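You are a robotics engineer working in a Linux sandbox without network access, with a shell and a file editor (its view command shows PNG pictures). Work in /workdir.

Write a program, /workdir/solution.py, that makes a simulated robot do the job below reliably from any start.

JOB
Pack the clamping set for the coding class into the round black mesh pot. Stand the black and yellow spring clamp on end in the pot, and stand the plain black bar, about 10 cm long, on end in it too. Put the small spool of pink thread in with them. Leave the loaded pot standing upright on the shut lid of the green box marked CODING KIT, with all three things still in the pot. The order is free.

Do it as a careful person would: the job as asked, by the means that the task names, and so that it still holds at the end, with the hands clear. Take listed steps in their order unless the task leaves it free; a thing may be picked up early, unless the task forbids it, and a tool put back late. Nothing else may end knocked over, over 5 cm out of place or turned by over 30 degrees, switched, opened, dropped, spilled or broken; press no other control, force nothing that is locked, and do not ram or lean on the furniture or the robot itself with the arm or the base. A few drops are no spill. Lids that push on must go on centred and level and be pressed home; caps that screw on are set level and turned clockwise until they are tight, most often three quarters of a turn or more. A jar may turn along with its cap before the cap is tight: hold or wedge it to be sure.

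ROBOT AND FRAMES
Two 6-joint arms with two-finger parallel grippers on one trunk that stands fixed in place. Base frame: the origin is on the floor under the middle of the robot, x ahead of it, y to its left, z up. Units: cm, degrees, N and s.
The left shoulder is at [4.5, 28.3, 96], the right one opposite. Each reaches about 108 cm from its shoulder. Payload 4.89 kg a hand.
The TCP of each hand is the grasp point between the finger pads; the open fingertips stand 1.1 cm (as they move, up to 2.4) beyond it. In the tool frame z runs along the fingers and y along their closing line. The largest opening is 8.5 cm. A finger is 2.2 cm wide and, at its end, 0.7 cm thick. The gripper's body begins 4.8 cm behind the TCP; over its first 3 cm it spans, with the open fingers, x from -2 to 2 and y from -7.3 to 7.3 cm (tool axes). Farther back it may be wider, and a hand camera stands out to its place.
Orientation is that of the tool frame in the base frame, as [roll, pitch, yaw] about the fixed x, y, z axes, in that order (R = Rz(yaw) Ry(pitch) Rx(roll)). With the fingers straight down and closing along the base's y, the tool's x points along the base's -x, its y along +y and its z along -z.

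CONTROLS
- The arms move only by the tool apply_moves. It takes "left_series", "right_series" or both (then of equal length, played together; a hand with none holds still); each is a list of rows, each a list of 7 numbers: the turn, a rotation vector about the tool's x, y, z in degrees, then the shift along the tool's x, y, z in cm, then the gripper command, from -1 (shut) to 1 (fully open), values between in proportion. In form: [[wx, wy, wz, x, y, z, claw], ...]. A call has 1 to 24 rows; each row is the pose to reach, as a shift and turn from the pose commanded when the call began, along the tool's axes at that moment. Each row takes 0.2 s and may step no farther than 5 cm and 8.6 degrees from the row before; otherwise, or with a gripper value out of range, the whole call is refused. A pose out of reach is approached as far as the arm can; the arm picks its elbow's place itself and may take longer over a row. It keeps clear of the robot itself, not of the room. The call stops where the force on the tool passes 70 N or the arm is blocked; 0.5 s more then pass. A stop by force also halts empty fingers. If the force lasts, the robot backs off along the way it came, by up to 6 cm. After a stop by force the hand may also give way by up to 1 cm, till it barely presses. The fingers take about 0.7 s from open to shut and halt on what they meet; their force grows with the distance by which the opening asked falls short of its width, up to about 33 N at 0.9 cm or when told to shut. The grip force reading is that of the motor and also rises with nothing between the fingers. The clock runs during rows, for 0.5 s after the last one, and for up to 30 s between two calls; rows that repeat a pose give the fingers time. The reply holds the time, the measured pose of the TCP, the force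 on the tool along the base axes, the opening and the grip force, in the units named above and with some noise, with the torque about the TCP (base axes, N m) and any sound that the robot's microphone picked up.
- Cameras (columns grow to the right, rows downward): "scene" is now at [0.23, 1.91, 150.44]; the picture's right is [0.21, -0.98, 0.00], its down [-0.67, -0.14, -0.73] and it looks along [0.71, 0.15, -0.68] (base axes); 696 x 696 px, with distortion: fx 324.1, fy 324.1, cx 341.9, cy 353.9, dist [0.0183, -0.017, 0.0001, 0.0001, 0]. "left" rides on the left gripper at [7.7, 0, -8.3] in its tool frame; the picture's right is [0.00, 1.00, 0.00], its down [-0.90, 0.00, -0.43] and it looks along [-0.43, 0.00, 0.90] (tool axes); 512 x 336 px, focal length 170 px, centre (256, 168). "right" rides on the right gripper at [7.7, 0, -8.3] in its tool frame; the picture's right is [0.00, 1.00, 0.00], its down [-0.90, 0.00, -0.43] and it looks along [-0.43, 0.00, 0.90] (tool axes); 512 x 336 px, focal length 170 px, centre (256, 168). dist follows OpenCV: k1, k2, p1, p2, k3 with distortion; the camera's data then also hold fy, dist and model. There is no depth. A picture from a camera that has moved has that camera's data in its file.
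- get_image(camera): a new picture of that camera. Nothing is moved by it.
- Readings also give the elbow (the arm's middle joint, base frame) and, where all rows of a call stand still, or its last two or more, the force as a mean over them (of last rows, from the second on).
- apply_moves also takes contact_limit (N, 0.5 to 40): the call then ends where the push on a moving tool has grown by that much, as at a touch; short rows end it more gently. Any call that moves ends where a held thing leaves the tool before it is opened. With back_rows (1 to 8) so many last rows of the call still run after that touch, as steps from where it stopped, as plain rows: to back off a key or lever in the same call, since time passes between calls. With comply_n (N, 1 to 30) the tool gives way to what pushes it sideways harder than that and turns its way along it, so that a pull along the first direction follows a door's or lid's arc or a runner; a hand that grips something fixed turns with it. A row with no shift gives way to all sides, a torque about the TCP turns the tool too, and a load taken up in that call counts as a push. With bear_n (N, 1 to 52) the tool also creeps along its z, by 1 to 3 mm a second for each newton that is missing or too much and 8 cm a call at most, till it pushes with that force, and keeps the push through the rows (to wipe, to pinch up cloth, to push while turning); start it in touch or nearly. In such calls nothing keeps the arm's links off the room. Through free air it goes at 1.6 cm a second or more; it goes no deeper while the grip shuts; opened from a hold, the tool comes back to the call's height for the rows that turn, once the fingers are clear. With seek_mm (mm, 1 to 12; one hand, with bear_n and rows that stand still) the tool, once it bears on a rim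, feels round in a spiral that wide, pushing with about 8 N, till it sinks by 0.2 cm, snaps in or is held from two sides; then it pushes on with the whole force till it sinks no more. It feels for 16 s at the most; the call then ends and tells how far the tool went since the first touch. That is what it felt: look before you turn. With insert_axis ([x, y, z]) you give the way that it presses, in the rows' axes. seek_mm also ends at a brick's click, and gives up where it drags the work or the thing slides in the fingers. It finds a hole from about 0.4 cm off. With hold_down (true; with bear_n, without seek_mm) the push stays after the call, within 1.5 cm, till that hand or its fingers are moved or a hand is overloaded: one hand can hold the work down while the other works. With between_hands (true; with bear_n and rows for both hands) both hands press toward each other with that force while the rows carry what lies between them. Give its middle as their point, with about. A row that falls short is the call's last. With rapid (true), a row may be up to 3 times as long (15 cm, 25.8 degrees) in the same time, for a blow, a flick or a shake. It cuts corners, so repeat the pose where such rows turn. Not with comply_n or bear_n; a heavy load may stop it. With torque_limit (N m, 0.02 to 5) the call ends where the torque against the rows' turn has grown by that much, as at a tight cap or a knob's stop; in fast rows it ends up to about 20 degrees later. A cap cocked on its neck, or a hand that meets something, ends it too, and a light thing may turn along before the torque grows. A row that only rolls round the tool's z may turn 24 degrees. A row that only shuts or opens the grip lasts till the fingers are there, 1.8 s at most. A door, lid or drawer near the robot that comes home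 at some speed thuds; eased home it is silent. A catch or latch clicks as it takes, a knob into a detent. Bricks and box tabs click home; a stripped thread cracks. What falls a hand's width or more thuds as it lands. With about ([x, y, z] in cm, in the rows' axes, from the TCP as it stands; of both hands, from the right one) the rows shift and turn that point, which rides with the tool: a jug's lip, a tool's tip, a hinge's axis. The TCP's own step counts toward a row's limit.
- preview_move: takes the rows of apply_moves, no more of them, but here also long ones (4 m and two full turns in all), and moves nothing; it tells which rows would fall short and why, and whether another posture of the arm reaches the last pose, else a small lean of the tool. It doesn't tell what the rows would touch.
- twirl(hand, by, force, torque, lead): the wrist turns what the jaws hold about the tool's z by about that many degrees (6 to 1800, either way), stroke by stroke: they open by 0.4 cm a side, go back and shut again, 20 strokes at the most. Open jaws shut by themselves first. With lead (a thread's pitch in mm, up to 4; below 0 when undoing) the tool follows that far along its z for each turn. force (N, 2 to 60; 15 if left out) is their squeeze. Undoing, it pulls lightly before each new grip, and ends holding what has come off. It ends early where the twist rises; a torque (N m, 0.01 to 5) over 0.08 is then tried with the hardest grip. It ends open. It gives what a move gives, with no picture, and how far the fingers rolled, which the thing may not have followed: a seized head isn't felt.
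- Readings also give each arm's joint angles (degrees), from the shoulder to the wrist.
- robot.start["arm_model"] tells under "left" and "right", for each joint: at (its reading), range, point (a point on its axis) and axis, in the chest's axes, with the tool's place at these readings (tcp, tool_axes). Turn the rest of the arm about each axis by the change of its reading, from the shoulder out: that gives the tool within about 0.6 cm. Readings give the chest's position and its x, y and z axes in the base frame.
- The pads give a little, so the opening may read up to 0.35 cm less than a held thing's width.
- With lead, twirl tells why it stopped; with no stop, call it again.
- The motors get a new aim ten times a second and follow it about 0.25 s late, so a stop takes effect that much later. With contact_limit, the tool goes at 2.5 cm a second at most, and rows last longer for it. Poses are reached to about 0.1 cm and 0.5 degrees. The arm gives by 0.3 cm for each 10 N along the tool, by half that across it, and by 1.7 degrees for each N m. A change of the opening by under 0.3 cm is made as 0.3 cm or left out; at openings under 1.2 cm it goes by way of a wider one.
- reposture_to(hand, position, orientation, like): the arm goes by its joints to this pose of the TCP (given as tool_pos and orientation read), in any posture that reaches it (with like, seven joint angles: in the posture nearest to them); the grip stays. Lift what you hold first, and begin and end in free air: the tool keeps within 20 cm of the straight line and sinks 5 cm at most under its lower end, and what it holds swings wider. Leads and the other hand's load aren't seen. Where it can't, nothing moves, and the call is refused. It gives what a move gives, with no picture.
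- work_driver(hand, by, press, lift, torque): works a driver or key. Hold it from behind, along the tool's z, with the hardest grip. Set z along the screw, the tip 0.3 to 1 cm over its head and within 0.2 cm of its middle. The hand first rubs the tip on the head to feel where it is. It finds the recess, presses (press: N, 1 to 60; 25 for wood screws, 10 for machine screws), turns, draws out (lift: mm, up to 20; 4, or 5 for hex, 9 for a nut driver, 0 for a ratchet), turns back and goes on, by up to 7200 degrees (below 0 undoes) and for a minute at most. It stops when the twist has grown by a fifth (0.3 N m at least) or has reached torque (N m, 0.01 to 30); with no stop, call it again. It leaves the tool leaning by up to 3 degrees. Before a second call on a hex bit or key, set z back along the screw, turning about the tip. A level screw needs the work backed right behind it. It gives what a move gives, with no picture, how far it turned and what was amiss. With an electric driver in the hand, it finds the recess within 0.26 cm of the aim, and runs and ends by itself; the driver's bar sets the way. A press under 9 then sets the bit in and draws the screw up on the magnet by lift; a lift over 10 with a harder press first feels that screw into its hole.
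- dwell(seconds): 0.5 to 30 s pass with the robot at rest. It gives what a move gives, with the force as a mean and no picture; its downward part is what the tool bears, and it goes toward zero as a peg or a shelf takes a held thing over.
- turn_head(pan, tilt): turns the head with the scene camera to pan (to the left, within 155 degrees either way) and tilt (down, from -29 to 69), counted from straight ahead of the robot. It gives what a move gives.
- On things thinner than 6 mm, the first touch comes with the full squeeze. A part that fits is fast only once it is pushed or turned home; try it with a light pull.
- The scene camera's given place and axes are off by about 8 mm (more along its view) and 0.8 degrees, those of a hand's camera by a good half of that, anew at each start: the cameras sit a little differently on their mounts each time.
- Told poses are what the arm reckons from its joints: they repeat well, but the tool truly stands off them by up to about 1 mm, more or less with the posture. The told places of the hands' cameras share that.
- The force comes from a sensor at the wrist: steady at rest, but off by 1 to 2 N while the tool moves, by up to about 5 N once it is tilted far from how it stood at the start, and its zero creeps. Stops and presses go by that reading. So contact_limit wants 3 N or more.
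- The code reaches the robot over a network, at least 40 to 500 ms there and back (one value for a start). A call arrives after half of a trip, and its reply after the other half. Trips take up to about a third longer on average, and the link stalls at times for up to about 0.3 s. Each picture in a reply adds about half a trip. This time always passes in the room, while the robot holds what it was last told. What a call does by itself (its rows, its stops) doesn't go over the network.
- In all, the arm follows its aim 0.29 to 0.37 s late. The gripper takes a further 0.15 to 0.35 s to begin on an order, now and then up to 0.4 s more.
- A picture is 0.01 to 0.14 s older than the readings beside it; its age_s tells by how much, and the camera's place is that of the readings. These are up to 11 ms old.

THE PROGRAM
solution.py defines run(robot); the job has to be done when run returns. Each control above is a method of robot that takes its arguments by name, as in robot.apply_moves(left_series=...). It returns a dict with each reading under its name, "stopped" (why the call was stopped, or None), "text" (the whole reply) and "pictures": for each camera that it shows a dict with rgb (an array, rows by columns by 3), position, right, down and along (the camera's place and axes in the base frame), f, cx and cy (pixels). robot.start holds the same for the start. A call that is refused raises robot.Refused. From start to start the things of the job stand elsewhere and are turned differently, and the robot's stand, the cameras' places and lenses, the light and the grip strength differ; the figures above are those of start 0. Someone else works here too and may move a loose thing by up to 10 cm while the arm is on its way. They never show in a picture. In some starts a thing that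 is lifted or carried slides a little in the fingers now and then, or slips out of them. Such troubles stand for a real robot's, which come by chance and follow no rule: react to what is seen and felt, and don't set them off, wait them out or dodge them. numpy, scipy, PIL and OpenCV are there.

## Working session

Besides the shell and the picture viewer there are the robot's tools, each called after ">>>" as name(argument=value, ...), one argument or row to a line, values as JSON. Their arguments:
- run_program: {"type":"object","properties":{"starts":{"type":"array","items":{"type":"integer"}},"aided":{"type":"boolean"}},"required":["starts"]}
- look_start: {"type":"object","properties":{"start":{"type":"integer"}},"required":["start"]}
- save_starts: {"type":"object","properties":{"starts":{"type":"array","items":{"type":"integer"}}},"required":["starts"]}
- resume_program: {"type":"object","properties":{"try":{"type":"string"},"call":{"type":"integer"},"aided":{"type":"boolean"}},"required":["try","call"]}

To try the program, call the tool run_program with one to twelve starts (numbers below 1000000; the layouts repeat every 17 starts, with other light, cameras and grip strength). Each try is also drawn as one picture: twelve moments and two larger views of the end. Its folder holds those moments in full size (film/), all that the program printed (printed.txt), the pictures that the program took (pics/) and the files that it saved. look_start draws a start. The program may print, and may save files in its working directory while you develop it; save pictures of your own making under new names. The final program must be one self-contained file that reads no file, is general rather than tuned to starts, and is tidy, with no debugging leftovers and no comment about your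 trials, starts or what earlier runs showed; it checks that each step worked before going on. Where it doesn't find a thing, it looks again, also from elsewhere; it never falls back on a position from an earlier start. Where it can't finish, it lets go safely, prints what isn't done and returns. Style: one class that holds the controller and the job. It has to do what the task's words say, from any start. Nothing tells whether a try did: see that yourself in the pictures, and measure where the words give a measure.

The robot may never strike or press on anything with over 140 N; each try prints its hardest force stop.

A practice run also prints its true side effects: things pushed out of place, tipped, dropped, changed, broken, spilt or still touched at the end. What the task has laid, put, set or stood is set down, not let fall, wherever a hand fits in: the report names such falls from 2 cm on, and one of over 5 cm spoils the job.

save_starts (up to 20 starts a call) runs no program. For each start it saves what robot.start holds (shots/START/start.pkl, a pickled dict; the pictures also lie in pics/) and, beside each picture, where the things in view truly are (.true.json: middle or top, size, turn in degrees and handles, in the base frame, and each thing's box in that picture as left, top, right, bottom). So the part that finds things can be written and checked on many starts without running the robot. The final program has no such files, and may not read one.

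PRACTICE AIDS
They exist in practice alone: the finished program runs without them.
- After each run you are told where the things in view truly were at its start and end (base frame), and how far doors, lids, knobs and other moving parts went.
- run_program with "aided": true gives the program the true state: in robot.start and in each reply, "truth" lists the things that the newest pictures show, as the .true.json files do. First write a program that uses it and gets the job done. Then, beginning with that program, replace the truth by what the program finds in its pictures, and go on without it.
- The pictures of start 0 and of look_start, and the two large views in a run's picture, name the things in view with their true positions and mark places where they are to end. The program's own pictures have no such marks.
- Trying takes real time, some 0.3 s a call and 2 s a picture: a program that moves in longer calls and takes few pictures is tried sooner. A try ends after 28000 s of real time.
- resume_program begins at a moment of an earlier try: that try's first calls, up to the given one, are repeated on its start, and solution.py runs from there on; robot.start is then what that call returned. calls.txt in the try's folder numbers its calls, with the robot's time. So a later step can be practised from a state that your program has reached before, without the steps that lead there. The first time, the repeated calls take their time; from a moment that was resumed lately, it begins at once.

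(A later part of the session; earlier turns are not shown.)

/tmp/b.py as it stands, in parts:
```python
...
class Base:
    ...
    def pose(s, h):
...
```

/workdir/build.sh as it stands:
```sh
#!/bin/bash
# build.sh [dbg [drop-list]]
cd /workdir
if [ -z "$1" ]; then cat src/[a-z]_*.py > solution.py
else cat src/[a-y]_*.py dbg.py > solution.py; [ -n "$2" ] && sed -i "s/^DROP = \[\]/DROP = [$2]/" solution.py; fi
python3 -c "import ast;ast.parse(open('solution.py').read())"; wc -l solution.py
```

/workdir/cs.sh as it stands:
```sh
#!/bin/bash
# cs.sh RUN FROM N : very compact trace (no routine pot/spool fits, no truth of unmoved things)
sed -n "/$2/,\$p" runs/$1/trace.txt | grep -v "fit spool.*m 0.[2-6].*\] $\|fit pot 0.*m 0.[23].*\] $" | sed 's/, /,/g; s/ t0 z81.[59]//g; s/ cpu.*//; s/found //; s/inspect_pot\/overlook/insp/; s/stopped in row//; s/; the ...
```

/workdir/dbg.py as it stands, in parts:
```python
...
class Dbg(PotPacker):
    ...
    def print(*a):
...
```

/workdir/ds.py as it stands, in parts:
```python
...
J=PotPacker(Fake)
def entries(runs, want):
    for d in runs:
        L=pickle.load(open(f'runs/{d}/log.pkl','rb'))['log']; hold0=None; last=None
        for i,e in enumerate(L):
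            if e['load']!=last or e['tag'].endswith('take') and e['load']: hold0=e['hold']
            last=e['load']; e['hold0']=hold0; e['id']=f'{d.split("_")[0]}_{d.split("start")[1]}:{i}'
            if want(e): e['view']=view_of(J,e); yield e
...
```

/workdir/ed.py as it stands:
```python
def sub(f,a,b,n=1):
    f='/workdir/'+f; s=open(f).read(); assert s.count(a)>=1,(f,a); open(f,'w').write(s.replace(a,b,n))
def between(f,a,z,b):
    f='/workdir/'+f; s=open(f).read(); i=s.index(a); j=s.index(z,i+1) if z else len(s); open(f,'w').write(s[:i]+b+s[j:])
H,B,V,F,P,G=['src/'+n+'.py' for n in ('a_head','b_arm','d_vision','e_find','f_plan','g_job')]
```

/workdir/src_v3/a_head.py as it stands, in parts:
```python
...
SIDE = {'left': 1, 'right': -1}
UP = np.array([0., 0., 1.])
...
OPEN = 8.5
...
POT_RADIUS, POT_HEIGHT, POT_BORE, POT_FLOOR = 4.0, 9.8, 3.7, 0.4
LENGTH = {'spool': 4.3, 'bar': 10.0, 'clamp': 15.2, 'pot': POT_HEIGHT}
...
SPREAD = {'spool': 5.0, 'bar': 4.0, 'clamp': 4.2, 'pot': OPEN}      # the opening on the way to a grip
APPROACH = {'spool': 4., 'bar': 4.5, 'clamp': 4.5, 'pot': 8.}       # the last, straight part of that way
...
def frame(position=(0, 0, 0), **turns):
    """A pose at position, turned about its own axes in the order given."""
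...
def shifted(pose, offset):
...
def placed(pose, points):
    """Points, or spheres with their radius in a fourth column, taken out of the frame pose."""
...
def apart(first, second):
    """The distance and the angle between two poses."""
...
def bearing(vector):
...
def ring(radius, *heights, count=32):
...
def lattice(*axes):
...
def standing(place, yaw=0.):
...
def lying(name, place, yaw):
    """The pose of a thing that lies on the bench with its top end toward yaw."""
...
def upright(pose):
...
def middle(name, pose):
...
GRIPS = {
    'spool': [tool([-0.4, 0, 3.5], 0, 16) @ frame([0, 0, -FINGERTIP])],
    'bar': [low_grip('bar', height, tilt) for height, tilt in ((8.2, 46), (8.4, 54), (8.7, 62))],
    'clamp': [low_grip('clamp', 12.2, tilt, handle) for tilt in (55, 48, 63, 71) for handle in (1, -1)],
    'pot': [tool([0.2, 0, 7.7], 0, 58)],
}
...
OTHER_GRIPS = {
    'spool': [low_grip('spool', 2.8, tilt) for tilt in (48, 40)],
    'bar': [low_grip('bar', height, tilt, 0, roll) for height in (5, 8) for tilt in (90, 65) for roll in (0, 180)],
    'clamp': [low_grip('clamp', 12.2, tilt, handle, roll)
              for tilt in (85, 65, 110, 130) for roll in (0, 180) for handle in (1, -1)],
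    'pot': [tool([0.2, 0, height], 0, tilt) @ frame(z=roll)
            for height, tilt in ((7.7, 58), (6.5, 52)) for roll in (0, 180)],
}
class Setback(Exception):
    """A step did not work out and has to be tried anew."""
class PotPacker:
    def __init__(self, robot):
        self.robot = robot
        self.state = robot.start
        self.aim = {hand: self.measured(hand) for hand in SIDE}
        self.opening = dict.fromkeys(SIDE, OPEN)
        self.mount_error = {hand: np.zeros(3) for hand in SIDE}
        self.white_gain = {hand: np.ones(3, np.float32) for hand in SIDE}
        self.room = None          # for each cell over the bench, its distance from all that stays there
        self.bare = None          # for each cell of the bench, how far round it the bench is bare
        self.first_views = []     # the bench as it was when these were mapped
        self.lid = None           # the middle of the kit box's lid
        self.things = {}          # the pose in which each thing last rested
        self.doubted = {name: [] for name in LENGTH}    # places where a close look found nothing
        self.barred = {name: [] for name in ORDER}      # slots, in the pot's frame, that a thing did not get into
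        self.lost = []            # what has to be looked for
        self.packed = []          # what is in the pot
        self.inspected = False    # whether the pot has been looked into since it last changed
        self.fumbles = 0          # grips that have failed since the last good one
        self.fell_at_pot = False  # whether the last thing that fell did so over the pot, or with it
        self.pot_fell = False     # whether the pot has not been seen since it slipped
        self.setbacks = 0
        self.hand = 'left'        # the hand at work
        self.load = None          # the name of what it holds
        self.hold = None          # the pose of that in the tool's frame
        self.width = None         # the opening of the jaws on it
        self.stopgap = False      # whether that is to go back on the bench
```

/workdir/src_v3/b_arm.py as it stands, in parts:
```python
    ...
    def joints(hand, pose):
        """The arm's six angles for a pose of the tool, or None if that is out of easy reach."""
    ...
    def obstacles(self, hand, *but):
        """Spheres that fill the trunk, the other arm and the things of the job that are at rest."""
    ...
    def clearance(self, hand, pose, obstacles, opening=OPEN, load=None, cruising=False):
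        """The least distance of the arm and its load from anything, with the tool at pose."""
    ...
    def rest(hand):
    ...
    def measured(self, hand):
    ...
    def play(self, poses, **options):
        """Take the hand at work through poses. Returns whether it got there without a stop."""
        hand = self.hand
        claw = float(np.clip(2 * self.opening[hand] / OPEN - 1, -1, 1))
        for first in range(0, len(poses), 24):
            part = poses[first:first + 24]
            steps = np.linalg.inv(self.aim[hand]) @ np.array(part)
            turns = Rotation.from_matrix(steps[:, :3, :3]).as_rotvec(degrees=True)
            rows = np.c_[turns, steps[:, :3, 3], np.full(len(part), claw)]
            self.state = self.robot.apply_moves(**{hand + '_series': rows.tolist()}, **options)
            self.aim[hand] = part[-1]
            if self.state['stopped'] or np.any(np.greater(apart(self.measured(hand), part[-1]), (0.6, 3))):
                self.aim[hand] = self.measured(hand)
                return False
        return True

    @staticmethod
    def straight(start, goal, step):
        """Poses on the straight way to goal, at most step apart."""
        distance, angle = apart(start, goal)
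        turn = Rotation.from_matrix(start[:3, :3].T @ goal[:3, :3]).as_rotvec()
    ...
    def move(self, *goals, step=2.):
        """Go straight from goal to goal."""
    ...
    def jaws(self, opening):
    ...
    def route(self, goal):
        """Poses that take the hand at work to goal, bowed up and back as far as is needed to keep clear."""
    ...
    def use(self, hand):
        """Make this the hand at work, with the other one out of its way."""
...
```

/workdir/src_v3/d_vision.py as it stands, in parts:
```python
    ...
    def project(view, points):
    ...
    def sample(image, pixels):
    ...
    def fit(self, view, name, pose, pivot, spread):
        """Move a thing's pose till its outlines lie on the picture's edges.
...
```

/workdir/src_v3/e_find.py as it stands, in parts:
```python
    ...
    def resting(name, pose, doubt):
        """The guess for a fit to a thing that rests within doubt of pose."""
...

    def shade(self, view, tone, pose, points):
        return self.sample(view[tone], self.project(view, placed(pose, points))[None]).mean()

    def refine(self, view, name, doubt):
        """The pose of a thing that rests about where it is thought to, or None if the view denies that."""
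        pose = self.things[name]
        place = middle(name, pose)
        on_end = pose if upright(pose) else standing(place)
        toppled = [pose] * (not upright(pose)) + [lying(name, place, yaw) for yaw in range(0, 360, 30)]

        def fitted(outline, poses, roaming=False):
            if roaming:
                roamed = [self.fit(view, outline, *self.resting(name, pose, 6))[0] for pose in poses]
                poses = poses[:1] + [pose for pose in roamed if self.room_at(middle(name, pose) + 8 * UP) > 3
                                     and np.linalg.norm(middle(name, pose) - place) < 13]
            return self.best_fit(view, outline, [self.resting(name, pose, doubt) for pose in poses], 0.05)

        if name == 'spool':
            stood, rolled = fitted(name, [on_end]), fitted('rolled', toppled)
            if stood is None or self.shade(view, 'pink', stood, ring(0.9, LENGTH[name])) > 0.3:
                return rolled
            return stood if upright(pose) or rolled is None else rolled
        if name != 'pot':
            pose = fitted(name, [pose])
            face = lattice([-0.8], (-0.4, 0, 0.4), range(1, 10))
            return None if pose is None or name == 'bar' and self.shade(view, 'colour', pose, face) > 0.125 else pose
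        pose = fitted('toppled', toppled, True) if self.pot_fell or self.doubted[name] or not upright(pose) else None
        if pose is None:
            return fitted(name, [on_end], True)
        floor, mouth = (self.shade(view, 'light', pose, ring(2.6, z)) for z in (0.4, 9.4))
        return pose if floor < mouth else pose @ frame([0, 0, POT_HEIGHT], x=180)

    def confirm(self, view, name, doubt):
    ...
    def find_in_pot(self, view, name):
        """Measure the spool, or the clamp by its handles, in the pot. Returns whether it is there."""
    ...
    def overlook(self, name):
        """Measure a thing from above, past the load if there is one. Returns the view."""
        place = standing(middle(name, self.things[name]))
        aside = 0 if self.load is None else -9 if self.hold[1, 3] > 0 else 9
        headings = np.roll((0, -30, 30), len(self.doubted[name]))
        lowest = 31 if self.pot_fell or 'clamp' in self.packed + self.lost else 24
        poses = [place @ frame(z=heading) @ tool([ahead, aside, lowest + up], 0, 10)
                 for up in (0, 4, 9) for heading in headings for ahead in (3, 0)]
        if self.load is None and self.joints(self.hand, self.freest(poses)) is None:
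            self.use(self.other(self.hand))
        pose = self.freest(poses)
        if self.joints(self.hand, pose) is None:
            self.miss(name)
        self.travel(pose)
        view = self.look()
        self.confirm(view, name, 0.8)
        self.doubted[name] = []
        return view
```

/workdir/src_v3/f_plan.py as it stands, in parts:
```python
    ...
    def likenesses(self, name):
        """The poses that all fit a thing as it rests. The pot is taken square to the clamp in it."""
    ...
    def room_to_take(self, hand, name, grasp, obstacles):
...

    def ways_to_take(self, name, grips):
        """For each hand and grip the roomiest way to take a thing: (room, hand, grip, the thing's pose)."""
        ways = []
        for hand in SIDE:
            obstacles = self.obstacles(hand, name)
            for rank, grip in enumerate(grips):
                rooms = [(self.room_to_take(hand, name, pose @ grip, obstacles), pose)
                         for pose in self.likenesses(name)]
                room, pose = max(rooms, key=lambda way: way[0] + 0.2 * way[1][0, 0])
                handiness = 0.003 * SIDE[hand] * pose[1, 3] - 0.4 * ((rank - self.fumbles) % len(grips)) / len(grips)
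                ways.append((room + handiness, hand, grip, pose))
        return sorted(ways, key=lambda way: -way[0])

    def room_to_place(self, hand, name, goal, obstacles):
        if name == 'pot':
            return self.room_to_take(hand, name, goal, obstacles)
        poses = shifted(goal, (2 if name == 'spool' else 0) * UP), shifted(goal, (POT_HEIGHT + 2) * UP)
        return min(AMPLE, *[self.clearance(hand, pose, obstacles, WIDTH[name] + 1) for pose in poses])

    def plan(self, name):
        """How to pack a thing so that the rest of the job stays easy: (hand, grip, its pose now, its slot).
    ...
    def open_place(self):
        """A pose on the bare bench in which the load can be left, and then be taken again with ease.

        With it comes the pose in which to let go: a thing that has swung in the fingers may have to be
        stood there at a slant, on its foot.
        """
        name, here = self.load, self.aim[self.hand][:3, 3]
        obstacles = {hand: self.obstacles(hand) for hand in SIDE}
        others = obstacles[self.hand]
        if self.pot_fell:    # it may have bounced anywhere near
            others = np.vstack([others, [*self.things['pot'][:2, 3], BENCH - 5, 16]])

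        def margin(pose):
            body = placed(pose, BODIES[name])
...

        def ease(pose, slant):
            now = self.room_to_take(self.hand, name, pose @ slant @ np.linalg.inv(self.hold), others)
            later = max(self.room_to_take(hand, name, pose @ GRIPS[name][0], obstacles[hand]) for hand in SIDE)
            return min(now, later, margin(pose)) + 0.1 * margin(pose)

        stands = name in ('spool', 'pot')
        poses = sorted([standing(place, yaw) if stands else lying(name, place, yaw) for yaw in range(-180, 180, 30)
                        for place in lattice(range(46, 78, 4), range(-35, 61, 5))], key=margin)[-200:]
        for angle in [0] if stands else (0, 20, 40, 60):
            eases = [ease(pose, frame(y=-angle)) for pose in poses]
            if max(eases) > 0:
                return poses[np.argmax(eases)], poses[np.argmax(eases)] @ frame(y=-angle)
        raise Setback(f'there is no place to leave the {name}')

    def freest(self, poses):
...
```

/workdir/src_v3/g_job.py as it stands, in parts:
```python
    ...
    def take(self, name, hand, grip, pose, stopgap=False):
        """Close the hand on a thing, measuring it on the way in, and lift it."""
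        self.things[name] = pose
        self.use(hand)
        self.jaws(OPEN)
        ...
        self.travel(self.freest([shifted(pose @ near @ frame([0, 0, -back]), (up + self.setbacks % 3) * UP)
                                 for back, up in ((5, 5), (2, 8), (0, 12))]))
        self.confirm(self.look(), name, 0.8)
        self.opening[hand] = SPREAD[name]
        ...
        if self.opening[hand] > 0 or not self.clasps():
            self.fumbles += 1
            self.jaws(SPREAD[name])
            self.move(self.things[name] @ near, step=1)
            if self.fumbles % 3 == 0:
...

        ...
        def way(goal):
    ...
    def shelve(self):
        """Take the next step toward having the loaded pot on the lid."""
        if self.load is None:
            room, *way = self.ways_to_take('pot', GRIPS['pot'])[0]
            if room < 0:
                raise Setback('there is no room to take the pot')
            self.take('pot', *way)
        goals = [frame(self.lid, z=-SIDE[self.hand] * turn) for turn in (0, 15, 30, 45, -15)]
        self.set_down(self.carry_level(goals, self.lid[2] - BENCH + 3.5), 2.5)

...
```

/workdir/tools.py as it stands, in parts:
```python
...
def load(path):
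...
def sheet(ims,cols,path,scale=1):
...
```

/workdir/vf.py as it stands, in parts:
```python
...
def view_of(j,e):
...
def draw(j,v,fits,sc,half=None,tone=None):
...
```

View /workdir/v/a.png

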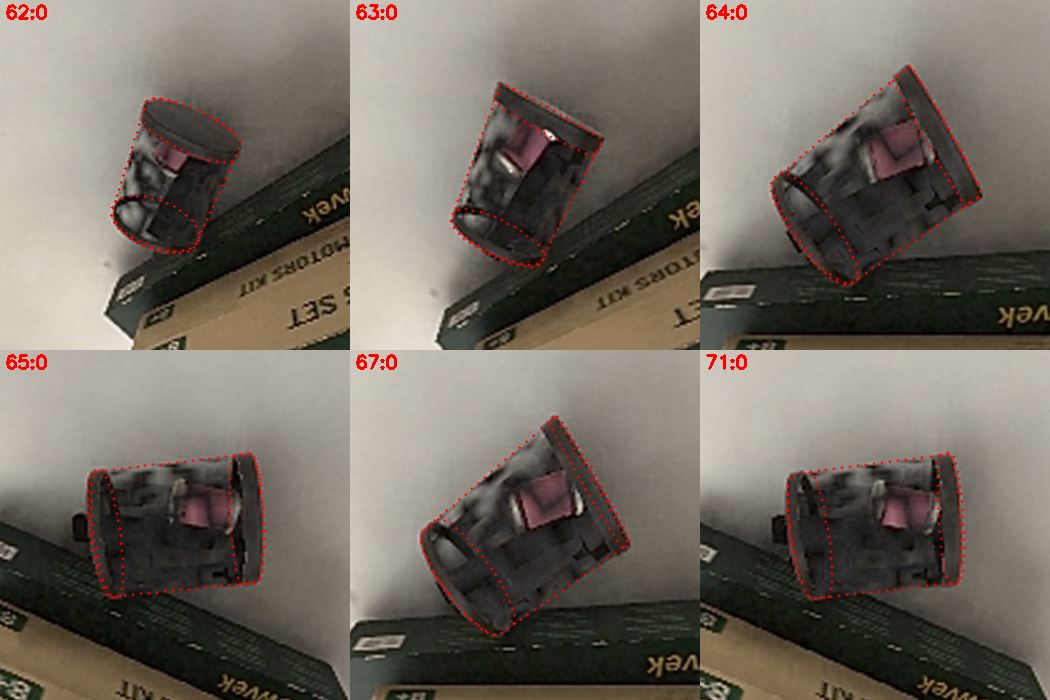

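```bash
cd /workdir && cat > t_fm.py <<'EOF'
from ds import *
import glob
for d in sorted(glob.glob('runs/0[12]*/log.pkl')):
    if not any(' t9' in l.split('pot:')[-1][:30] for l in open(d[:-7]+'trace.txt') if 'pot:' in l): continue
    L=pickle.load(open(d,'rb'))['log']; J=PotPacker(Fake); out=[]
    for i,e in enumerate(L):
        T=e['truth'].get('pen pot')
        if not T or not 80<T['tilt']<100 or T['centre'][2]<85 or T['centre'][2]>86 or 'sweep' in e['tag']: continue
        F=[f for f in e['fits'] if f[0] in('toppled','pot') and not upright(f[4]) and np.linalg.norm(middle('pot',f[4])-T['centre'])<0.7]
        if not F: continue
        v=view_of(J,e); p=F[0][4]
        if p[0,2]+0.3*p[1,2]<0: p=p@frame([0,0,POT_HEIGHT],x=180)
        q=p@frame([0,0,POT_HEIGHT],x=180)
        old=[J.shade(v,'light',p,ring(2.6,z)) for z in (0.4,9.4)]
        m=[J.fit(v,'toppled',*J.resting('pot',r,0.3))[2] for r in (p,q)]
        def band(r):
            pts=placed(r,ring(3.9,0.55,0.85,count=48)); n=pts-placed(r,[0,0,0.7]); s=v['position']-pts
            pts=pts[(n*s).sum(1)/np.linalg.norm(s,axis=1)/3.9>0.3]
            x=J.sample(v['black'],J.project(v,pts)[None])[0]; return x.std(),x.mean()
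        b=[band(r) for r in (p,q)]
        out.append(f"{i}:b{bearing(p[:3,2]):.0f} o{100*(old[1]-old[0]):+.0f} m{100*(m[0]-m[1]):+.0f} s{100*(b[1][0]-b[0][0]):+.0f}")
    if out: print(d[5:-8],' | '.join(out[:14]),flush=True)
EOF
python3 t_fm.py
```

```text
Traceback (most recent call last):
  File "/workdir/t_fm.py", line 4, in <module>
    if not any(' t9' in l.split('pot:')[-1][:30] for l in open(d[:-7]+'trace.txt') if 'pot:' in l): continue
                                                          ~~~~^^^^^^^^^^^^^^^^^^^^
FileNotFoundError: [Errno 2] No such file or directory: 'runs/010_start0/trace.txt'
```

```bash
cd /workdir && sed -i "s#runs/0\[12\]\*/log.pkl#runs/0[12][05-9]*/log.pkl#; s#    if not any#    if '010_' in d or not any#" t_fm.py && python3 t_fm.py
```

```text
017_start1 57:b80 o+32 m-0 s+4 | 58:b81 o+17 m-1 s+5 | 69:b80 o+15 m-3 s+1 | 70:b80 o+18 m-3 s+2
020_start1 58:b-65 o+23 m-4 s+7 | 68:b-64 o+6 m-1 s+4 | 69:b-64 o+8 m+0 s+4 | 81:b-65 o+7 m-3 s+3 | 82:b-64 o-0 m-1 s+6 | 83:b-65 o+8 m-6 s-3
025_start51 62:b-54 o+3 m+2 s+9 | 63:b-55 o+3 m-4 s+3 | 64:b-54 o+1 m+0 s+7 | 65:b-54 o-6 m+6 s+6 | 66:b-54 o-7 m+7 s+6 | 67:b-53 o+1 m+1 s+3 | 68:b-54 o+1 m+2 s+3 | 69:b-54 o+1 m+1 s+3 | 70:b-54 o-6 m+6 s+8 | 71:b-53 o-6 m+6 s+6 | 72:b-54 o-1 m-0 s+7
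025_start56 48:b2 o+26 m-4 s+9 | 49:b2 o+22 m-2 s+11 | 50:b2 o+22 m-3 s+16 | 55:b2 o+23 m-4 s+16 | 56:b2 o+25 m-3 s+14 | 61:b2 o+24 m-3 s+14 | 62:b2 o+23 m-3 s+15
```

```bash
cd /workdir && python3 - <<'EOF'
from ed import *
sub(F,"""    def shade(self, view, tone, pose, points):
        return self.sample(view[tone], self.project(view, placed(pose, points))[None]).mean()
""","""    def shade(self, view, tone, pose, points, measure=np.mean):
        return measure(self.sample(view[tone], self.project(view, placed(pose, points))[None]))

    def see_through(self, view, pose):
        \"\"\"How little like solid metal the foot of a toppled pot looks.\"\"\"
        band = ring(3.9, 0.55, 0.85, count=48)
        return (self.shade(view, 'black', pose, band[band[:, 0] < -1.5], np.std)
                + 0.4 * self.shade(view, 'light', pose, ring(2.6, POT_FLOOR)))
""")
sub(F,"""        floor, mouth = (self.shade(view, 'light', pose, ring(2.6, z)) for z in (0.4, 9.4))
        return pose if floor < mouth else pose @ frame([0, 0, POT_HEIGHT], x=180)
""","""        return min(pose, pose @ frame([0, 0, POT_HEIGHT], x=180), key=lambda way: self.see_through(view, way))
""")
sub(H,"for height, tilt in ((7.7, 58), (6.5, 52)) for roll in (0, 180)],","for height, tilt in ((7.7, 58), (6.5, 52), (4.9, 90), (2.1, 122)) for roll in (0, 180)],")
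sub(B,"""            if self.state['stopped'] or np.any(np.greater(apart(self.measured(hand), part[-1]), (0.6, 3))):
""","""            give = np.multiply((0.6, 3), 1 + np.linalg.norm(self.state[hand + '_contact_force']) / 10)
            if self.state['stopped'] or np.any(apart(self.measured(hand), part[-1]) > give):
""")
sub(P,"""        With it comes the pose in which to let go: a thing that has swung in the fingers may have to be
        stood there at a slant, on its foot.
""","""        With it comes the pose in which to let go: a thing that has swung in the fingers may have to be
        stood there at a slant, on its foot. One that cannot be stood up as it is held is laid down.
""")
between(P,"        def ease(pose, slant):","        raise Setback(f'there is no place","""        def ease(pose, slant):
            grip = (OTHER_GRIPS if stands and not upright(pose) else GRIPS)[name][0]
            now = self.room_to_take(self.hand, name, pose @ slant @ np.linalg.inv(self.hold), others)
            later = max(self.room_to_take(hand, name, pose @ grip, obstacles[hand]) for hand in SIDE)
            return min(now, later, margin(pose)) + 0.1 * margin(pose)

        stands = name in ('spool', 'pot')
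        places = list(itertools.product(lattice(range(46, 78, 4), range(-35, 61, 5)), range(-180, 180, 30)))
        for on_end, angle in [(stands, 0), *[(False, angle) for angle in ([0] if stands else (20, 40, 60))]]:
            poses = sorted([standing(*place) if on_end else lying(name, *place) for place in places], key=margin)[-200:]
            eases = [ease(pose, frame(y=-angle)) for pose in poses]
            if max(eases) > 0:
                return poses[np.argmax(eases)], poses[np.argmax(eases)] @ frame(y=-angle)
""")
sub(G,"""        if self.load is None:
            self.jaws(OPEN)

    def unload(self):""","""        if self.load is None:
            self.jaws(OPEN)
        way_back = self.straight(self.aim[self.hand], self.rest(self.hand), 2)
        if self.joints(self.hand, self.aim[self.hand]) is None:
            self.move(next(pose for pose in way_back if self.joints(self.hand, pose) is not None))

    def unload(self):""")
EOF
./build.sh dbg; cat > t_fm2.py <<'EOF'
from ds import *
import time
for d in ('017_start1','020_start1','025_start51','025_start56'):
    L=pickle.load(open(f'runs/{d}/log.pkl','rb'))['log']; J=PotPacker(Fake); out=[]
    for i,e in enumerate(L):
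        T=e['truth'].get('pen pot')
        if not T or not 80<T['tilt']<100 or T['centre'][2]<85 or T['centre'][2]>86 or 'sweep' in e['tag']: continue
        F=[f for f in e['fits'] if f[0] in('toppled','pot') and not upright(f[4]) and np.linalg.norm(middle('pot',f[4])-T['centre'])<0.7]
        if not F: continue
        v=view_of(J,e); p=F[0][4]
        if p[0,2]+0.3*p[1,2]<0: p=p@frame([0,0,POT_HEIGHT],x=180)
        out.append(round(100*(J.see_through(v,p@frame([0,0,POT_HEIGHT],x=180))-J.see_through(v,p))))
    print(d,out)
D=pickle.load(open('runs/025_start56/log.pkl','rb')); e=D['log'][49]
J=PotPacker(Fake); J.room=D['room'].astype(float); J.bare=D['bare']; J.lid=D['lid']; J.things=dict(e['things']); J.lost=['spool','bar']
for place in ((60,12),(68,5),(50,-5)):
    res=[]
    for yaw in range(-180,180,30):
        J.load=None; J.things['pot']=lying('pot',place,yaw); room,hand,grip,pose=J.ways_to_take('pot',OTHER_GRIPS['pot'])[0]
        k=[np.allclose(grip,g) for g in OTHER_GRIPS['pot']].index(True)
        J.hand,J.load,J.hold=hand,'pot',np.linalg.inv(grip); J.aim[hand]=shifted(pose@grip,14*UP)
        try:
            r=J.open_place()[0]; s='up' if upright(r) else 'lie%d'%bearing(r[:3,2]); J.route(shifted(r,8*UP)@grip)
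        except Setback as x: s+='!'+str(x)[9:15]
        res.append(f'{yaw}:{room:.1f}{hand[0]}{k}{s}')
    print(place,*res,flush=True)
EOF
python3 t_fm2.py
```

```text
1383 solution.py
017_start1 [18, 11, 6, 10]
020_start1 [16, 7, 6, 5, 6, 1]
025_start51 [10, 4, 6, 2, 2, 3, 2, 3, 3, 3, 7]
025_start56 [19, 20, 24, 25, 24, 23, 24]
(60, 12) -180:3.0l0up -150:3.0l0up -120:3.0l0up -90:3.1l0up -60:3.0l0up -30:2.8l4lie-180 0:2.8l4lie-180 30:2.8l4lie-180 60:3.0l0up 90:3.0l0up 120:3.0l0up 150:3.0l0up
(68, 5) -180:3.0l0up -150:3.0l0up -120:2.8l0up -90:0.6l6lie-119 -60:2.7l6lie-119 -30:2.7l4lie-180 0:2.7l4lie-180 30:2.8l4lie-180 60:2.5l6lie-59 90:0.9l0up 120:3.0l0up 150:3.0l0up
(50, -5) -180:3.0r0up -150:3.0l0up -120:3.0r0up -90:3.0r0up -60:3.0r0up -30:3.0r0up 0:3.0r0up 30:3.0r0up 60:3.0r0up 90:3.0r0up 120:3.0r0up 150:3.0r0up
```

```bash
cd /workdir && ./build.sh dbg "('pot',11),('pot',17),('pot',24),('pot',31)"
```

```text
1383 solution.py
```

>>> run_program(
  starts=[51,52,56],
  aided=true,
)

```text
start 51: the program ran to its end; ended at 822 s after 455 calls; force stops 0; side effects: none; picture: runs/026_start51/film.png
truly, at the start (base frame, cm): thread spool middle [53.9, 17.3, 83.6], turned -173.0 degrees; pen pot middle [68.0, 9.0, 86.4], turned 110.0 degrees; spring clamp middle [51.9, 29.7, 82.7], turned -121.0 degrees; black spacer bar middle [58.9, -5.3, 82.4], turned -159.0 degrees; kit box middle [92.0, 11.3, 103.4], turned -91.0 degrees
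truly, at the end (base frame, cm): thread spool middle [92.0, 11.3, 108.5], turned -1.0 degrees; pen pot middle [90.5, 11.1, 111.6], turned -78.0 degrees; spring clamp middle [88.7, 9.7, 114.7], turned 147.0 degrees; black spacer bar middle [91.2, 10.3, 112.0], turned -1.0 degrees; kit box middle [92.0, 11.3, 103.4], turned -91.0 degrees; lamp pouch middle [45.6, -45.2, 82.3], turned -48.0 degrees; fan pouch middle [52.0, -57.1, 83.6], turned -60.0 degrees
truly, parts that move: spray bottle trigger turns from 0 (shut) to 20 (open) degrees: -0 at the start, -0 to -0 on the way, -0 at the end; science class set lid turns from 0 (shut) to 130 (open) degrees: -0 at the start, -0 to -0 on the way, -0 at the end; coding kit lid turns from 0 (shut) to 130 (open) degrees: -0 at the start, -0 to -0 on the way, -0 at the end; motors kit lid turns from 0 (shut) to 130 (open) degrees: -0 at the start, -0 to -0 on the way, -0 at the end; first circuits lid turns from 0 (shut) to 130 (open) degrees: -0 at the start, -0 to -0 on the way, -0 at the end; middle window handle turns from 0 (shut) to 110 (open) degrees: -0 at the start, -0 to -0 on the way, -0 at the end
DROP pot 17 [67.0, 8.0, 102.0] 5.73
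spool has slipped out. clamp does not get to floor of pot. cut. pot is off its place.x5 bar ?.x3 clamp does not get to floor of pot. clamp has caught on rim. Done.

start 52: the program ran to its end; ended at 475 s after 224 calls; force stops 0; side effects: none; picture: runs/026_start52/film.png
truly, at the start (base frame, cm): thread spool middle [52.0, -18.7, 83.6], turned -100.0 degrees; pen pot middle [69.4, -3.4, 86.4], turned 159.0 degrees; spring clamp middle [60.0, 44.7, 82.7], turned -74.0 degrees; black spacer bar middle [65.5, -20.0, 82.4], turned -149.0 degrees; kit box middle [92.0, 1.3, 103.4], turned -91.0 degrees
truly, at the end (base frame, cm): thread spool middle [92.3, 2.2, 109.2], turned -34.0 degrees; pen pot middle [90.7, 0.7, 111.6], turned 175.0 degrees; spring clamp middle [91.0, -1.4, 114.6], turned 179.0 degrees; black spacer bar middle [92.8, -0.2, 112.1], turned -115.0 degrees; kit box middle [92.0, 1.3, 103.4], turned -91.0 degrees; lamp pouch middle [45.6, -55.2, 82.3], turned -48.0 degrees; light sensor pouch middle [49.9, -47.0, 82.2], turned -119.0 degrees
truly, parts that move: spray bottle trigger turns from 0 (shut) to 20 (open) degrees: -0 at the start, -0 to -0 on the way, -0 at the end; science class set lid turns from 0 (shut) to 130 (open) degrees: -0 at the start, -0 to -0 on the way, -0 at the end; coding kit lid turns from 0 (shut) to 130 (open) degrees: -0 at the start, -0 to -0 on the way, -0 at the end; motors kit lid turns from 0 (shut) to 130 (open) degrees: -0 at the start, -0 to -0 on the way, -0 at the end; first circuits lid turns from 0 (shut) to 130 (open) degrees: -0 at the start, -0 to -0 on the way, -0 at the end; middle window handle turns from 0 (shut) to 110 (open) degrees: -0 at the start, -0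 to -0 on the way, -0 at the end
DROP pot 11 [69.0, -4.0, 94.0] 5.59
cut. pot ?.x2 Done.

start 56: the program ran to its end; ended at 214 s after 150 calls; force stops 0; side effects: none; picture: runs/026_start56/film.png
truly, at the start (base frame, cm): thread spool middle [52.3, -24.3, 83.6], turned -132.0 degrees; pen pot middle [49.6, 10.8, 86.4], turned -119.0 degrees; spring clamp middle [63.5, 28.3, 82.7], turned 160.0 degrees; black spacer bar middle [64.8, -0.6, 82.4], turned -170.0 degrees; kit box middle [92.0, 6.3, 103.4], turned -91.0 degrees
truly, at the end (base frame, cm): thread spool middle [48.4, -33.4, 83.6], turned -131.0 degrees; pen pot middle [49.6, 10.8, 86.4], turned -119.0 degrees; spring clamp middle [63.5, 28.3, 82.7], turned 160.0 degrees; black spacer bar middle [64.8, -0.6, 82.4], turned -170.0 degrees; kit box middle [92.0, 6.3, 103.4], turned -91.0 degrees; lamp pouch middle [45.6, -50.2, 82.3], turned -48.0 degrees
truly, parts that move: spray bottle trigger turns from 0 (shut) to 20 (open) degrees: -0 at the start, -0 to -0 on the way, -0 at the end; science class set lid turns from 0 (shut) to 130 (open) degrees: -0 at the start, -0 to -0 on the way, -0 at the end; coding kit lid turns from 0 (shut) to 130 (open) degrees: -0 at the start, -0 to -0 on the way, -0 at the end; first circuits lid turns from 0 (shut) to 130 (open) degrees: -0 at the start, -0 to -0 on the way, -0 at the end; motors kit lid turns from 0 (shut) to 130 (open) degrees: -0 at the start, -0 to -0 on the way, -0 at the end
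spool ?. a place is out of reach.x25 Not done: bar is not in pot; clamp is not in pot; pot does not stand on lid.
```

```bash
cd /workdir; head -24 runs/026_start56/trace.txt | sed 's/, /,/g; s/found //' | cut -c1-170; ./cs.sh 026_start51 "PRINT DROP" 300 's/spool:[^ ]* \(t[0-9]* z[^ ]* \)\?//; s/bar:.*//' | grep -B2 "PRINT the pot" | head -30
```

```text
  40.0 search pot [49.5,10.5,86.4] true [49.6,10.8,86.4] 0
  40.0 search clamp [64.5,29.5,82.7] true [63.5,28.3,82.7] 2
  40.0 search spool [52.5,-25.0,83.65] true [52.3,-24.3,83.6] 0
  40.0 search bar [64.5,-0.5,82.4] true [64.8,-0.6,82.4] 0
  40.0 survey lid [90.73,5.69,107.0] true [92.0,6.3,103.4] mount [0.17,-0.01,0.05] [0.08,-0.0,0.33]
  48.6 PIC 17 inspect_pot/overlook pot:[49.6,10.8,86.4] t0 z81.5
  48.6   fit pot 0/2 [0.75,0.87,0.8] m 0.38 moved [0.34,0.0] err [0.21,-0.15,0.0] 
  48.6 plan spool right tilt 16.0 slot -44.0 cpu 0.65
  57.8 PIC 18 take pot:[49.6,10.8,86.4] t0 z81.5
  57.8   fit spool 0/1 [0.46,0.94,1.0] m 0.44 moved [0.6,0.0] err [0.28,-0.11,0.05] 
  57.8   fit spool 0/12 [0.45,0.69] m 0.48 moved [1.15,9.03] err [-0.16,0.06,-0.7] NONE
  60.5 PIC 19 take pot:[49.6,10.8,86.4] t0 z81.5
  60.5   fit spool 0/1 [0.0,0.0,0.0] m 0.01 moved [0.28,0.0] err [3.92,7.94,0.05] NONE
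  60.5   fit spool 0/12 [0.0,0.0] m 0.0 moved [0.0,0.0] err [3.68,7.79,-0.7] NONE
  60.5 PRINT Setback: the spool is not where it was.
  68.0 PIC 20 inspect_pot/overlook pot:[49.6,10.8,86.4] t0 z81.5
  68.0   fit pot 0/2 [0.81,0.89,0.86] m 0.38 moved [0.21,0.0] err [0.27,0.04,0.0] 
  68.0   fit spool 2/22 [0.0,0.59,1.0] m 0.15 moved [1.94,0.0] err [5.04,44.78,0.45] 
  68.0 plan bar left tilt 54.0 slot -57.0 cpu 0.19
  76.0 PRINT Setback: a place is out of reach.
  80.6 PIC 21 inspect_pot/overlook spool:[48.4,-33.4,83.6] t0 z81.5 pot:[49.6,10.8,86.4] t0 z81.5
  80.6   fit pot 0/2 [0.81,0.83,0.84] m 0.35 moved [0.22,0.0] err [0.11,-0.1,0.0] 
  80.6   fit spool 0/22 [0.0,0.53,1.0] m 0.17 moved [0.04,0.0] err [4.89,44.6,0.45] 
  80.6 plan bar left tilt 54.0 slot -57.0 cpu 0.18
 348.1 PIC 44 insp pot:[65.7,18.3,85.4] t90 z80.7 
 348.1 fit pot 4/6 [0.36,0.9,0.83] m 0.32 moved [0.18,4.08] err [-0.09,0.07,0.1] 
 348.1 PRINT the pot is off its place.
 354.3 PIC 45 insp pot:[65.7,18.3,85.4] t90 z80.7 
 354.3 PRINT the pot is off its place.
 360.8 PIC 46 insp pot:[65.7,18.3,85.4] t90 z80.7 
 360.8 PRINT the pot is off its place.
--
 443.9 PIC 55 make_room/take pot:[62.0,20.1,85.4] t90 z80.7
 443.9 fit pot 0/14 [0.51,0.78,0.9] m 0.42 moved [0.06,0.53] err [-0.16,-0.08,0.1] 
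 443.9 PRINT the pot is off its place.
 453.7 PIC 56 insp pot:[62.0,20.1,85.4] t90 z80.7
 453.7 PRINT the pot is off its place.
```

```bash
cd /workdir && sed -i "s/^for d in .*/for d in ('026_start51',):/; /^D=pickle/,\$d" t_fm2.py && python3 t_fm2.py; cat > t_sp.py <<'EOF'
from ds import *
import glob
R=[]
for d in sorted(glob.glob('runs/02[0-9]*/log.pkl')):
    L=pickle.load(open(d,'rb'))['log']; J=PotPacker(Fake)
    for i,e in enumerate(L):
        P=e['truth'].get('pen pot'); S=e['truth'].get('thread spool')
        if not e['tag'].startswith('inspect') or e['load'] or not P or P['tilt']>10 or not 86<P['centre'][2]<87: continue
        if np.linalg.norm(e['things']['pot'][:2,3]-P['centre'][:2])>3: continue
        inside=bool(S) and np.linalg.norm(np.subtract(S['centre'],P['centre'])[:2])<3.5
        v=view_of(J,e); pose=standing(P['centre'])
        hull=cv2.convexHull(J.project(v,placed(pose,ring(3.7,0.4,4.7)))).astype(int); m=np.zeros(v['pink'].shape,np.uint8); cv2.fillConvexPoly(m,hull,1)
        F=[f for f in e['fits'] if f[0]=='spool']
        fl=J.shade(v,'light',F[0][4],ring(0.8,4.3)) if F else -1
        R.append((inside,d[5:-8],i,int((v['pink'][m>0]>0.3).sum()),round(float(np.sort(v['pink'][m>0])[-8]),2),round(float(fl),2),round(float(F[0][6]),2) if F else -1, S['tilt'] if inside else None,len(e['packed'])))
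I=[r for r in R if r[0]]; O=[r for r in R if not r[0]]
print(len(I),len(O))
print('in, least pink',*sorted(I,key=lambda r:r[4])[:10],sep='\n')
print('out, most pink',*sorted(O,key=lambda r:-r[4])[:4],sep='\n')
print('in, darkest flange',*sorted([r for r in I if r[5]>=0],key=lambda r:r[5])[:10],sep='\n')
print('out, fitted',*sorted([r for r in O if r[5]>=0],key=lambda r:-r[6])[:5],sep='\n')
EOF
python3 t_sp.py
```

```text
026_start51 [5, 0, 1, 1, 1, 7, 12, -4, -2, 1, -6, -3, -5, -1, -3]
216 128
in, least pink
(np.True_, '020_start1', 51, 0, 0.0, 0.42, 0.17, 0, 3)
(np.True_, '020_start3', 78, 0, 0.0, 0.71, 0.2, 0, 3)
(np.True_, '020_start3', 90, 0, 0.0, 0.96, 0.33, 0, 3)
(np.True_, '020_start3', 94, 0, 0.0, 1.08, 0.33, 0, 2)
(np.True_, '020_start3', 103, 0, 0.0, 0.79, 0.26, 0, 3)
(np.True_, '020_start4', 44, 0, 0.0, 0.78, 0.22, 0, 3)
(np.True_, '020_start4', 48, 0, 0.0, 0.96, 0.39, 0, 2)
(np.True_, '020_start4', 50, 0, 0.0, 0.96, 0.38, 0, 2)
(np.True_, '020_start6', 65, 0, 0.0, 0.43, 0.16, 0, 3)
(np.True_, '021_start4', 102, 0, 0.0, 0.58, 0.19, 180, 3)
out, most pink
(np.False_, '024_start57', 17, 1, 0.2, -1.0, -1, None, 0)
(np.False_, '024_start51', 17, 0, 0.15, -1.0, -1, None, 0)
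(np.False_, '022_start42', 37, 0, 0.13, -1.0, -1, None, 0)
(np.False_, '022_start42', 20, 0, 0.12, 0.3, 0.02, None, 0)
in, darkest flange
(np.True_, '020_start6', 71, 0, 0.08, 0.31, 0.1, 0, 2)
(np.True_, '024_start57', 40, 0, 0.06, 0.33, 0.13, 0, 3)
(np.True_, '024_start47', 32, 422, 1.0, 0.35, 0.32, 90, 2)
(np.True_, '024_start47', 23, 423, 1.0, 0.36, 0.33, 90, 0)
(np.True_, '024_start47', 41, 0, 0.0, 0.36, 0.1, 90, 3)
(np.True_, '025_start52', 56, 266, 1.0, 0.36, 0.34, 90, 2)
(np.True_, '026_start52', 41, 0, 0.04, 0.36, 0.16, 0, 2)
(np.True_, '026_start51', 97, 154, 1.0, 0.39, 0.21, 90, 1)
(np.True_, '026_start51', 63, 160, 1.0, 0.4, 0.23, 90, 0)
(np.True_, '026_start51', 39, 0, 0.0, 0.41, 0.13, 90, 3)
out, fitted
(np.False_, '022_start43', 21, 0, 0.02, 0.74, 0.22, None, 0)
(np.False_, '024_start46', 48, 0, 0.0, 0.32, 0.17, None, 0)
(np.False_, '026_start56', 21, 0, 0.0, 0.72, 0.17, None, 1)
(np.False_, '026_start56', 23, 0, 0.0, 0.72, 0.17, None, 1)
(np.False_, '026_start56', 25, 0, 0.0, 0.72, 0.17, None, 1)
```

```bash
cd /workdir && python3 - <<'EOF'
from ds import *
out=[]
for d,i in (('026_start56',20),('022_start43',21),('024_start46',48),('026_start52',41),('020_start6',71),('024_start57',40),('020_start3',94),('024_start47',23)):
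    e=pickle.load(open(f'runs/{d}/log.pkl','rb'))['log'][i]; J=PotPacker(Fake); v=view_of(J,e)
    f=[f for f in e['fits'] if f[0]=='spool'][0]
    im=draw(J,v,[('spool',f[4])],3.5,40); cv2.putText(im,f'{d[4:]} {i}',(5,18),0,.6,(0,0,255),2); out.append(im); print(d,i,np.round(f[5],2),round(f[6],2))
sheet(out,4,'v/a.png')
EOF
```

```text
026_start56 20 [0.   0.59 1.  ] 0.15
022_start43 21 [0.   0.81 1.  ] 0.22
024_start46 48 [0.72 0.   0.33] 0.17
026_start52 41 [0.   0.8  0.83] 0.16
020_start6 71 [0.   0.65 0.5 ] 0.1
024_start57 40 [0.   0.31 0.5 ] 0.13
020_start3 94 [0. 1. 1.] 0.33
024_start47 23 [1.   0.62 0.  ] 0.33
```

View /workdir/v/a.png

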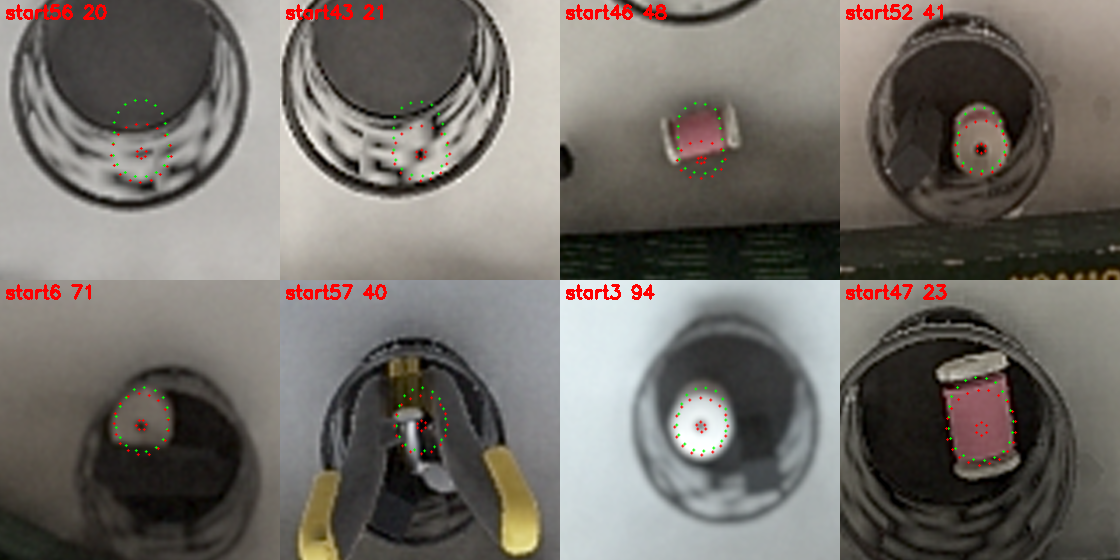

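```bash
cd /workdir && cat > t_sp.py <<'EOF'
from ds import *
import glob
R=[]
for d in sorted(glob.glob('runs/02[0-9]*/log.pkl')):
    L=pickle.load(open(d,'rb'))['log']; J=PotPacker(Fake)
    for i,e in enumerate(L):
        P=e['truth'].get('pen pot'); S=e['truth'].get('thread spool')
        if not e['tag'].startswith('inspect') or e['load'] or not P or P['tilt']>10 or not 86<P['centre'][2]<87 or len(e['packed'])>2: continue
        if np.linalg.norm(e['things']['pot'][:2,3]-P['centre'][:2])>3: continue
        inside=bool(S) and np.linalg.norm(np.subtract(S['centre'],P['centre'])[:2])<3.5
        v=view_of(J,e); F=[f for f in e['fits'] if f[0]=='spool']
        if not F and not inside and len(R)%3==0:
            J.things=dict(e['things']); J.things['pot']=standing(P['centre']); J.things['spool']=standing([0,0]); keep=[]; of=J.fit
            J.fit=lambda *a:(keep.append(of(*a)),keep[-1])[1]; J.find_in_pot(v,'spool'); J.fit=of; k=max(keep,key=lambda f:f[2]); F=[(0,0,0,0,*k)]
        if not F: R.append(None); continue
        p=F[0][4]
        if np.linalg.norm(middle('spool',p)[:2]-P['centre'][:2])>3.7: continue
        sd=J.shade(v,'black',p,np.vstack([ring(0.65,4.3),ring(1,4.3)]),np.std); pk=J.shade(v,'pink',p,ring(0.7,2.15))
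        R.append((bool(inside),d[5:-8],i,round(float(sd),3),round(float(pk),2),round(float(F[0][6]),2), S['tilt'] if inside else None))
R=[r for r in R if r]; I=[r for r in R if r[0]]; O=[r for r in R if not r[0]]
print(len(I),len(O))
print('in upright, most uneven',*sorted([r for r in I if r[6]!=90],key=lambda r:-r[3])[:7],sep='\n')
print('in lying, least pink',*sorted([r for r in I if r[6]==90],key=lambda r:r[4])[:5],sep='\n')
print('out, best merit',*sorted(O,key=lambda r:-r[5])[:10],sep='\n')
EOF
python3 t_sp.py; python3 vf.py 4 x2,70 026_start51 45:0 46:0 54:0 55:0 56:0 57:0 58:0 59:0
```

```text
135 18
in upright, most uneven
(True, '025_start54', 44, 0.415, 0.0, 0.18, 0)
(True, '020_start6', 71, 0.139, 0.0, 0.1, 0)
(True, '024_start52', 30, 0.084, 0.0, 0.24, 0)
(True, '026_start52', 41, 0.079, 0.0, 0.16, 0)
(True, '022_start43', 51, 0.058, 0.0, 0.29, 180)
(True, '022_start43', 44, 0.056, 0.0, 0.29, 180)
(True, '025_start52', 45, 0.052, 0.0, 0.25, 0)
in lying, least pink
(True, '026_start51', 74, 0.164, 0.0, 0.22, 90)
(True, '026_start51', 86, 0.104, 0.04, 0.22, 90)
(True, '026_start51', 63, 0.255, 0.45, 0.23, 90)
(True, '026_start51', 97, 0.259, 0.47, 0.21, 90)
(True, '024_start47', 23, 0.036, 1.0, 0.33, 90)
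out, best merit
(False, '023_start36', 17, 0.17, 0.0, 0.12, None)
(False, '022_start36', 17, 0.162, 0.0, 0.11, None)
(False, '024_start55', 22, 0.163, 0.0, 0.11, None)
(False, '020_start7', 52, 0.174, 0.0, 0.08, None)
(False, '020_start7', 124, 0.169, 0.0, 0.08, None)
(False, '020_start7', 92, 0.221, 0.0, 0.07, None)
(False, '020_start7', 31, 0.222, 0.0, 0.06, None)
(False, '020_start7', 72, 0.22, 0.0, 0.06, None)
(False, '026_start51', 17, 0.18, 0.0, 0.03, None)
(False, '020_start1', 17, 0.235, 0.0, 0.02, None)
```

View /workdir/v/a.png

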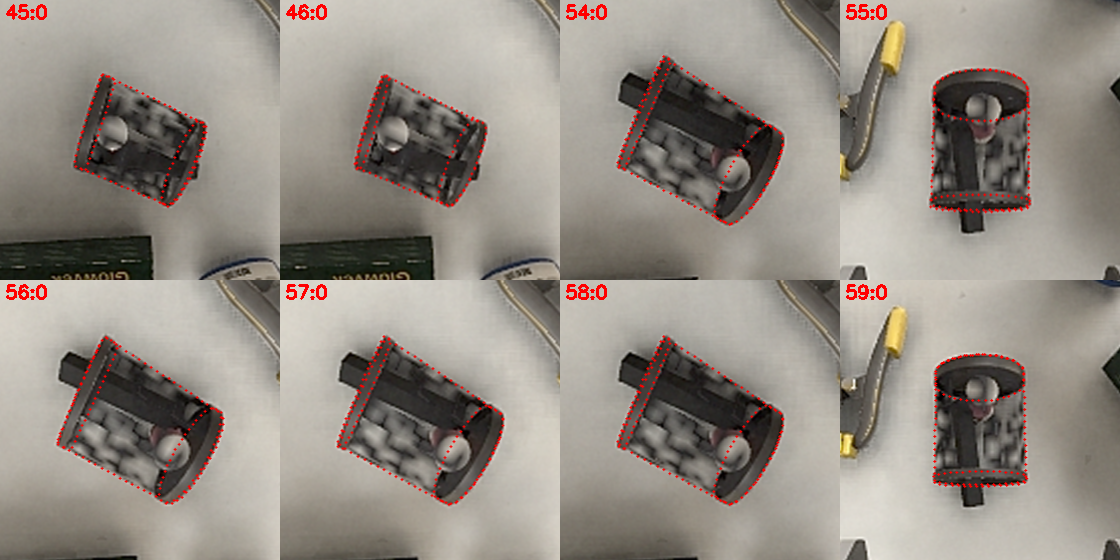

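```bash
cd /workdir && python3 - <<'EOF'
from ed import *
sub(F,"""        return min(pose, pose @ frame([0, 0, POT_HEIGHT], x=180), key=lambda way: self.see_through(view, way))
""","""        return min(pose, pose @ frame([0, 0, POT_HEIGHT], x=180),
                   key=lambda way: self.see_through(view, way) - 0.015 * way[:3, 2] @ self.things[name][:3, 2])
""")
sub(F,"""            return False
        self.things[name] = pose
""","""            return False
        if name == 'spool' and name not in self.packed:    # the mesh can look like a flange, but is less even
            uneven = self.shade(view, 'black', pose, np.vstack([ring(r, LENGTH[name]) for r in (0.65, 1)]), np.std)
            if uneven > 0.125 and self.shade(view, 'pink', pose, ring(0.7, LENGTH[name] / 2)) < 0.25:
                return False
        self.things[name] = pose
""")
sub(F,"np.roll((0, -30, 30), len(self.doubted[name]))","np.roll((0, -30, 30), sum(map(len, self.doubted.values())))")
sub(G,"for back, up in ((5, 5), (2, 8), (0, 12))]))","for back, up in ((5, 5), (2, 8), (0, 12), (0, 5), (-APPROACH[name], 9))]))")
EOF
./build.sh dbg; python3 - <<'EOF'
from ds import *
D=pickle.load(open('runs/026_start56/log.pkl','rb')); e=D['log'][21]
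J=PotPacker(Fake); J.room=D['room'].astype(float); J.bare=D['bare']; J.lid=D['lid']; J.things=dict(e['things']); J.packed=['spool']
hand,grip,pose,slot=J.plan('bar'); J.hand=hand; near=grip@frame([0,0,-4.5])
print(hand,J.joints(hand,pose@grip),J.joints(hand,slot@grip))
for back,up in ((5,5),(2,8),(0,12),(0,5),(-4.5,9)):
    p=shifted(pose@near@frame([0,0,-back]),up*UP); print(back,up,J.joints(hand,p),J.clearance(hand,p,J.obstacles(hand),OPEN,None,True))
print(J.joints(hand,e['aim']) if e['hand']==hand else e['hand'])
EOF
```

```text
1388 solution.py
left [ 36.5006205   62.45047702  38.33288601  74.63921226 115.68075794
 -41.44025165] [  2.92065533  17.75997969 142.17972129 198.85968064  49.06773203
 -39.05509761]
5 5 None -inf
2 8 None -inf
0 12 None -inf
0 5 [ 37.78317735  68.39191625  13.69355378  55.39599496 115.11012539
 -40.16875249] 5.039750816033944
-4.5 9 [ 36.5006205   60.5018009   28.91954929  63.27719941 115.68075794
 -41.44025165] 5.05051252730909
[ 21.44362656   4.74128201 101.01069365 115.0723382   93.63977131
  21.14683021]
```

```bash
cd /workdir && python3 - <<'EOF'
from ed import *
between(P,"    def ways_to_take","    def room_to_place",'''    def ways_to_take(self, name, grips):
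        """For each hand and grip the roomiest way to take a thing: (room, hand, grip, the thing's pose).

        The more attempts have failed, the more chance has a say, so that other ways get their turn.
        """
        ways, random = [], np.random.default_rng(self.setbacks)
        for hand in SIDE:
            obstacles = self.obstacles(hand, name)
            for rank, grip in enumerate(grips):
                rooms = [(self.room_to_take(hand, name, pose @ grip, obstacles)
                          - 0.1 * min(self.fumbles, 5) ** 2 * random.random(), pose) for pose in self.likenesses(name)]
                room, pose = max(rooms, key=lambda way: way[0] + 0.2 * way[1][0, 0])
                handiness = 0.003 * SIDE[hand] * pose[1, 3] - 0.4 * rank / len(grips)
                ways.append((room + handiness, hand, grip, pose))
        return sorted(ways, key=lambda way: -way[0])

''')
sub(G,"""        self.things[name] = pose
        self.use(hand)
""","""        self.things[name] = pose
        self.fumbles += 1
        self.use(hand)
""")
sub(G,"""            self.fumbles += 1
            self.jaws(SPREAD[name])
""","""            self.jaws(SPREAD[name])
""")
sub(H,"# grips that have failed since the last good one","# attempts to take something since the last good one")
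EOF
./build.sh dbg; awk 'length>120{print FILENAME":"FNR": "$0}' src/*.py
```

```text
1391 solution.py
```

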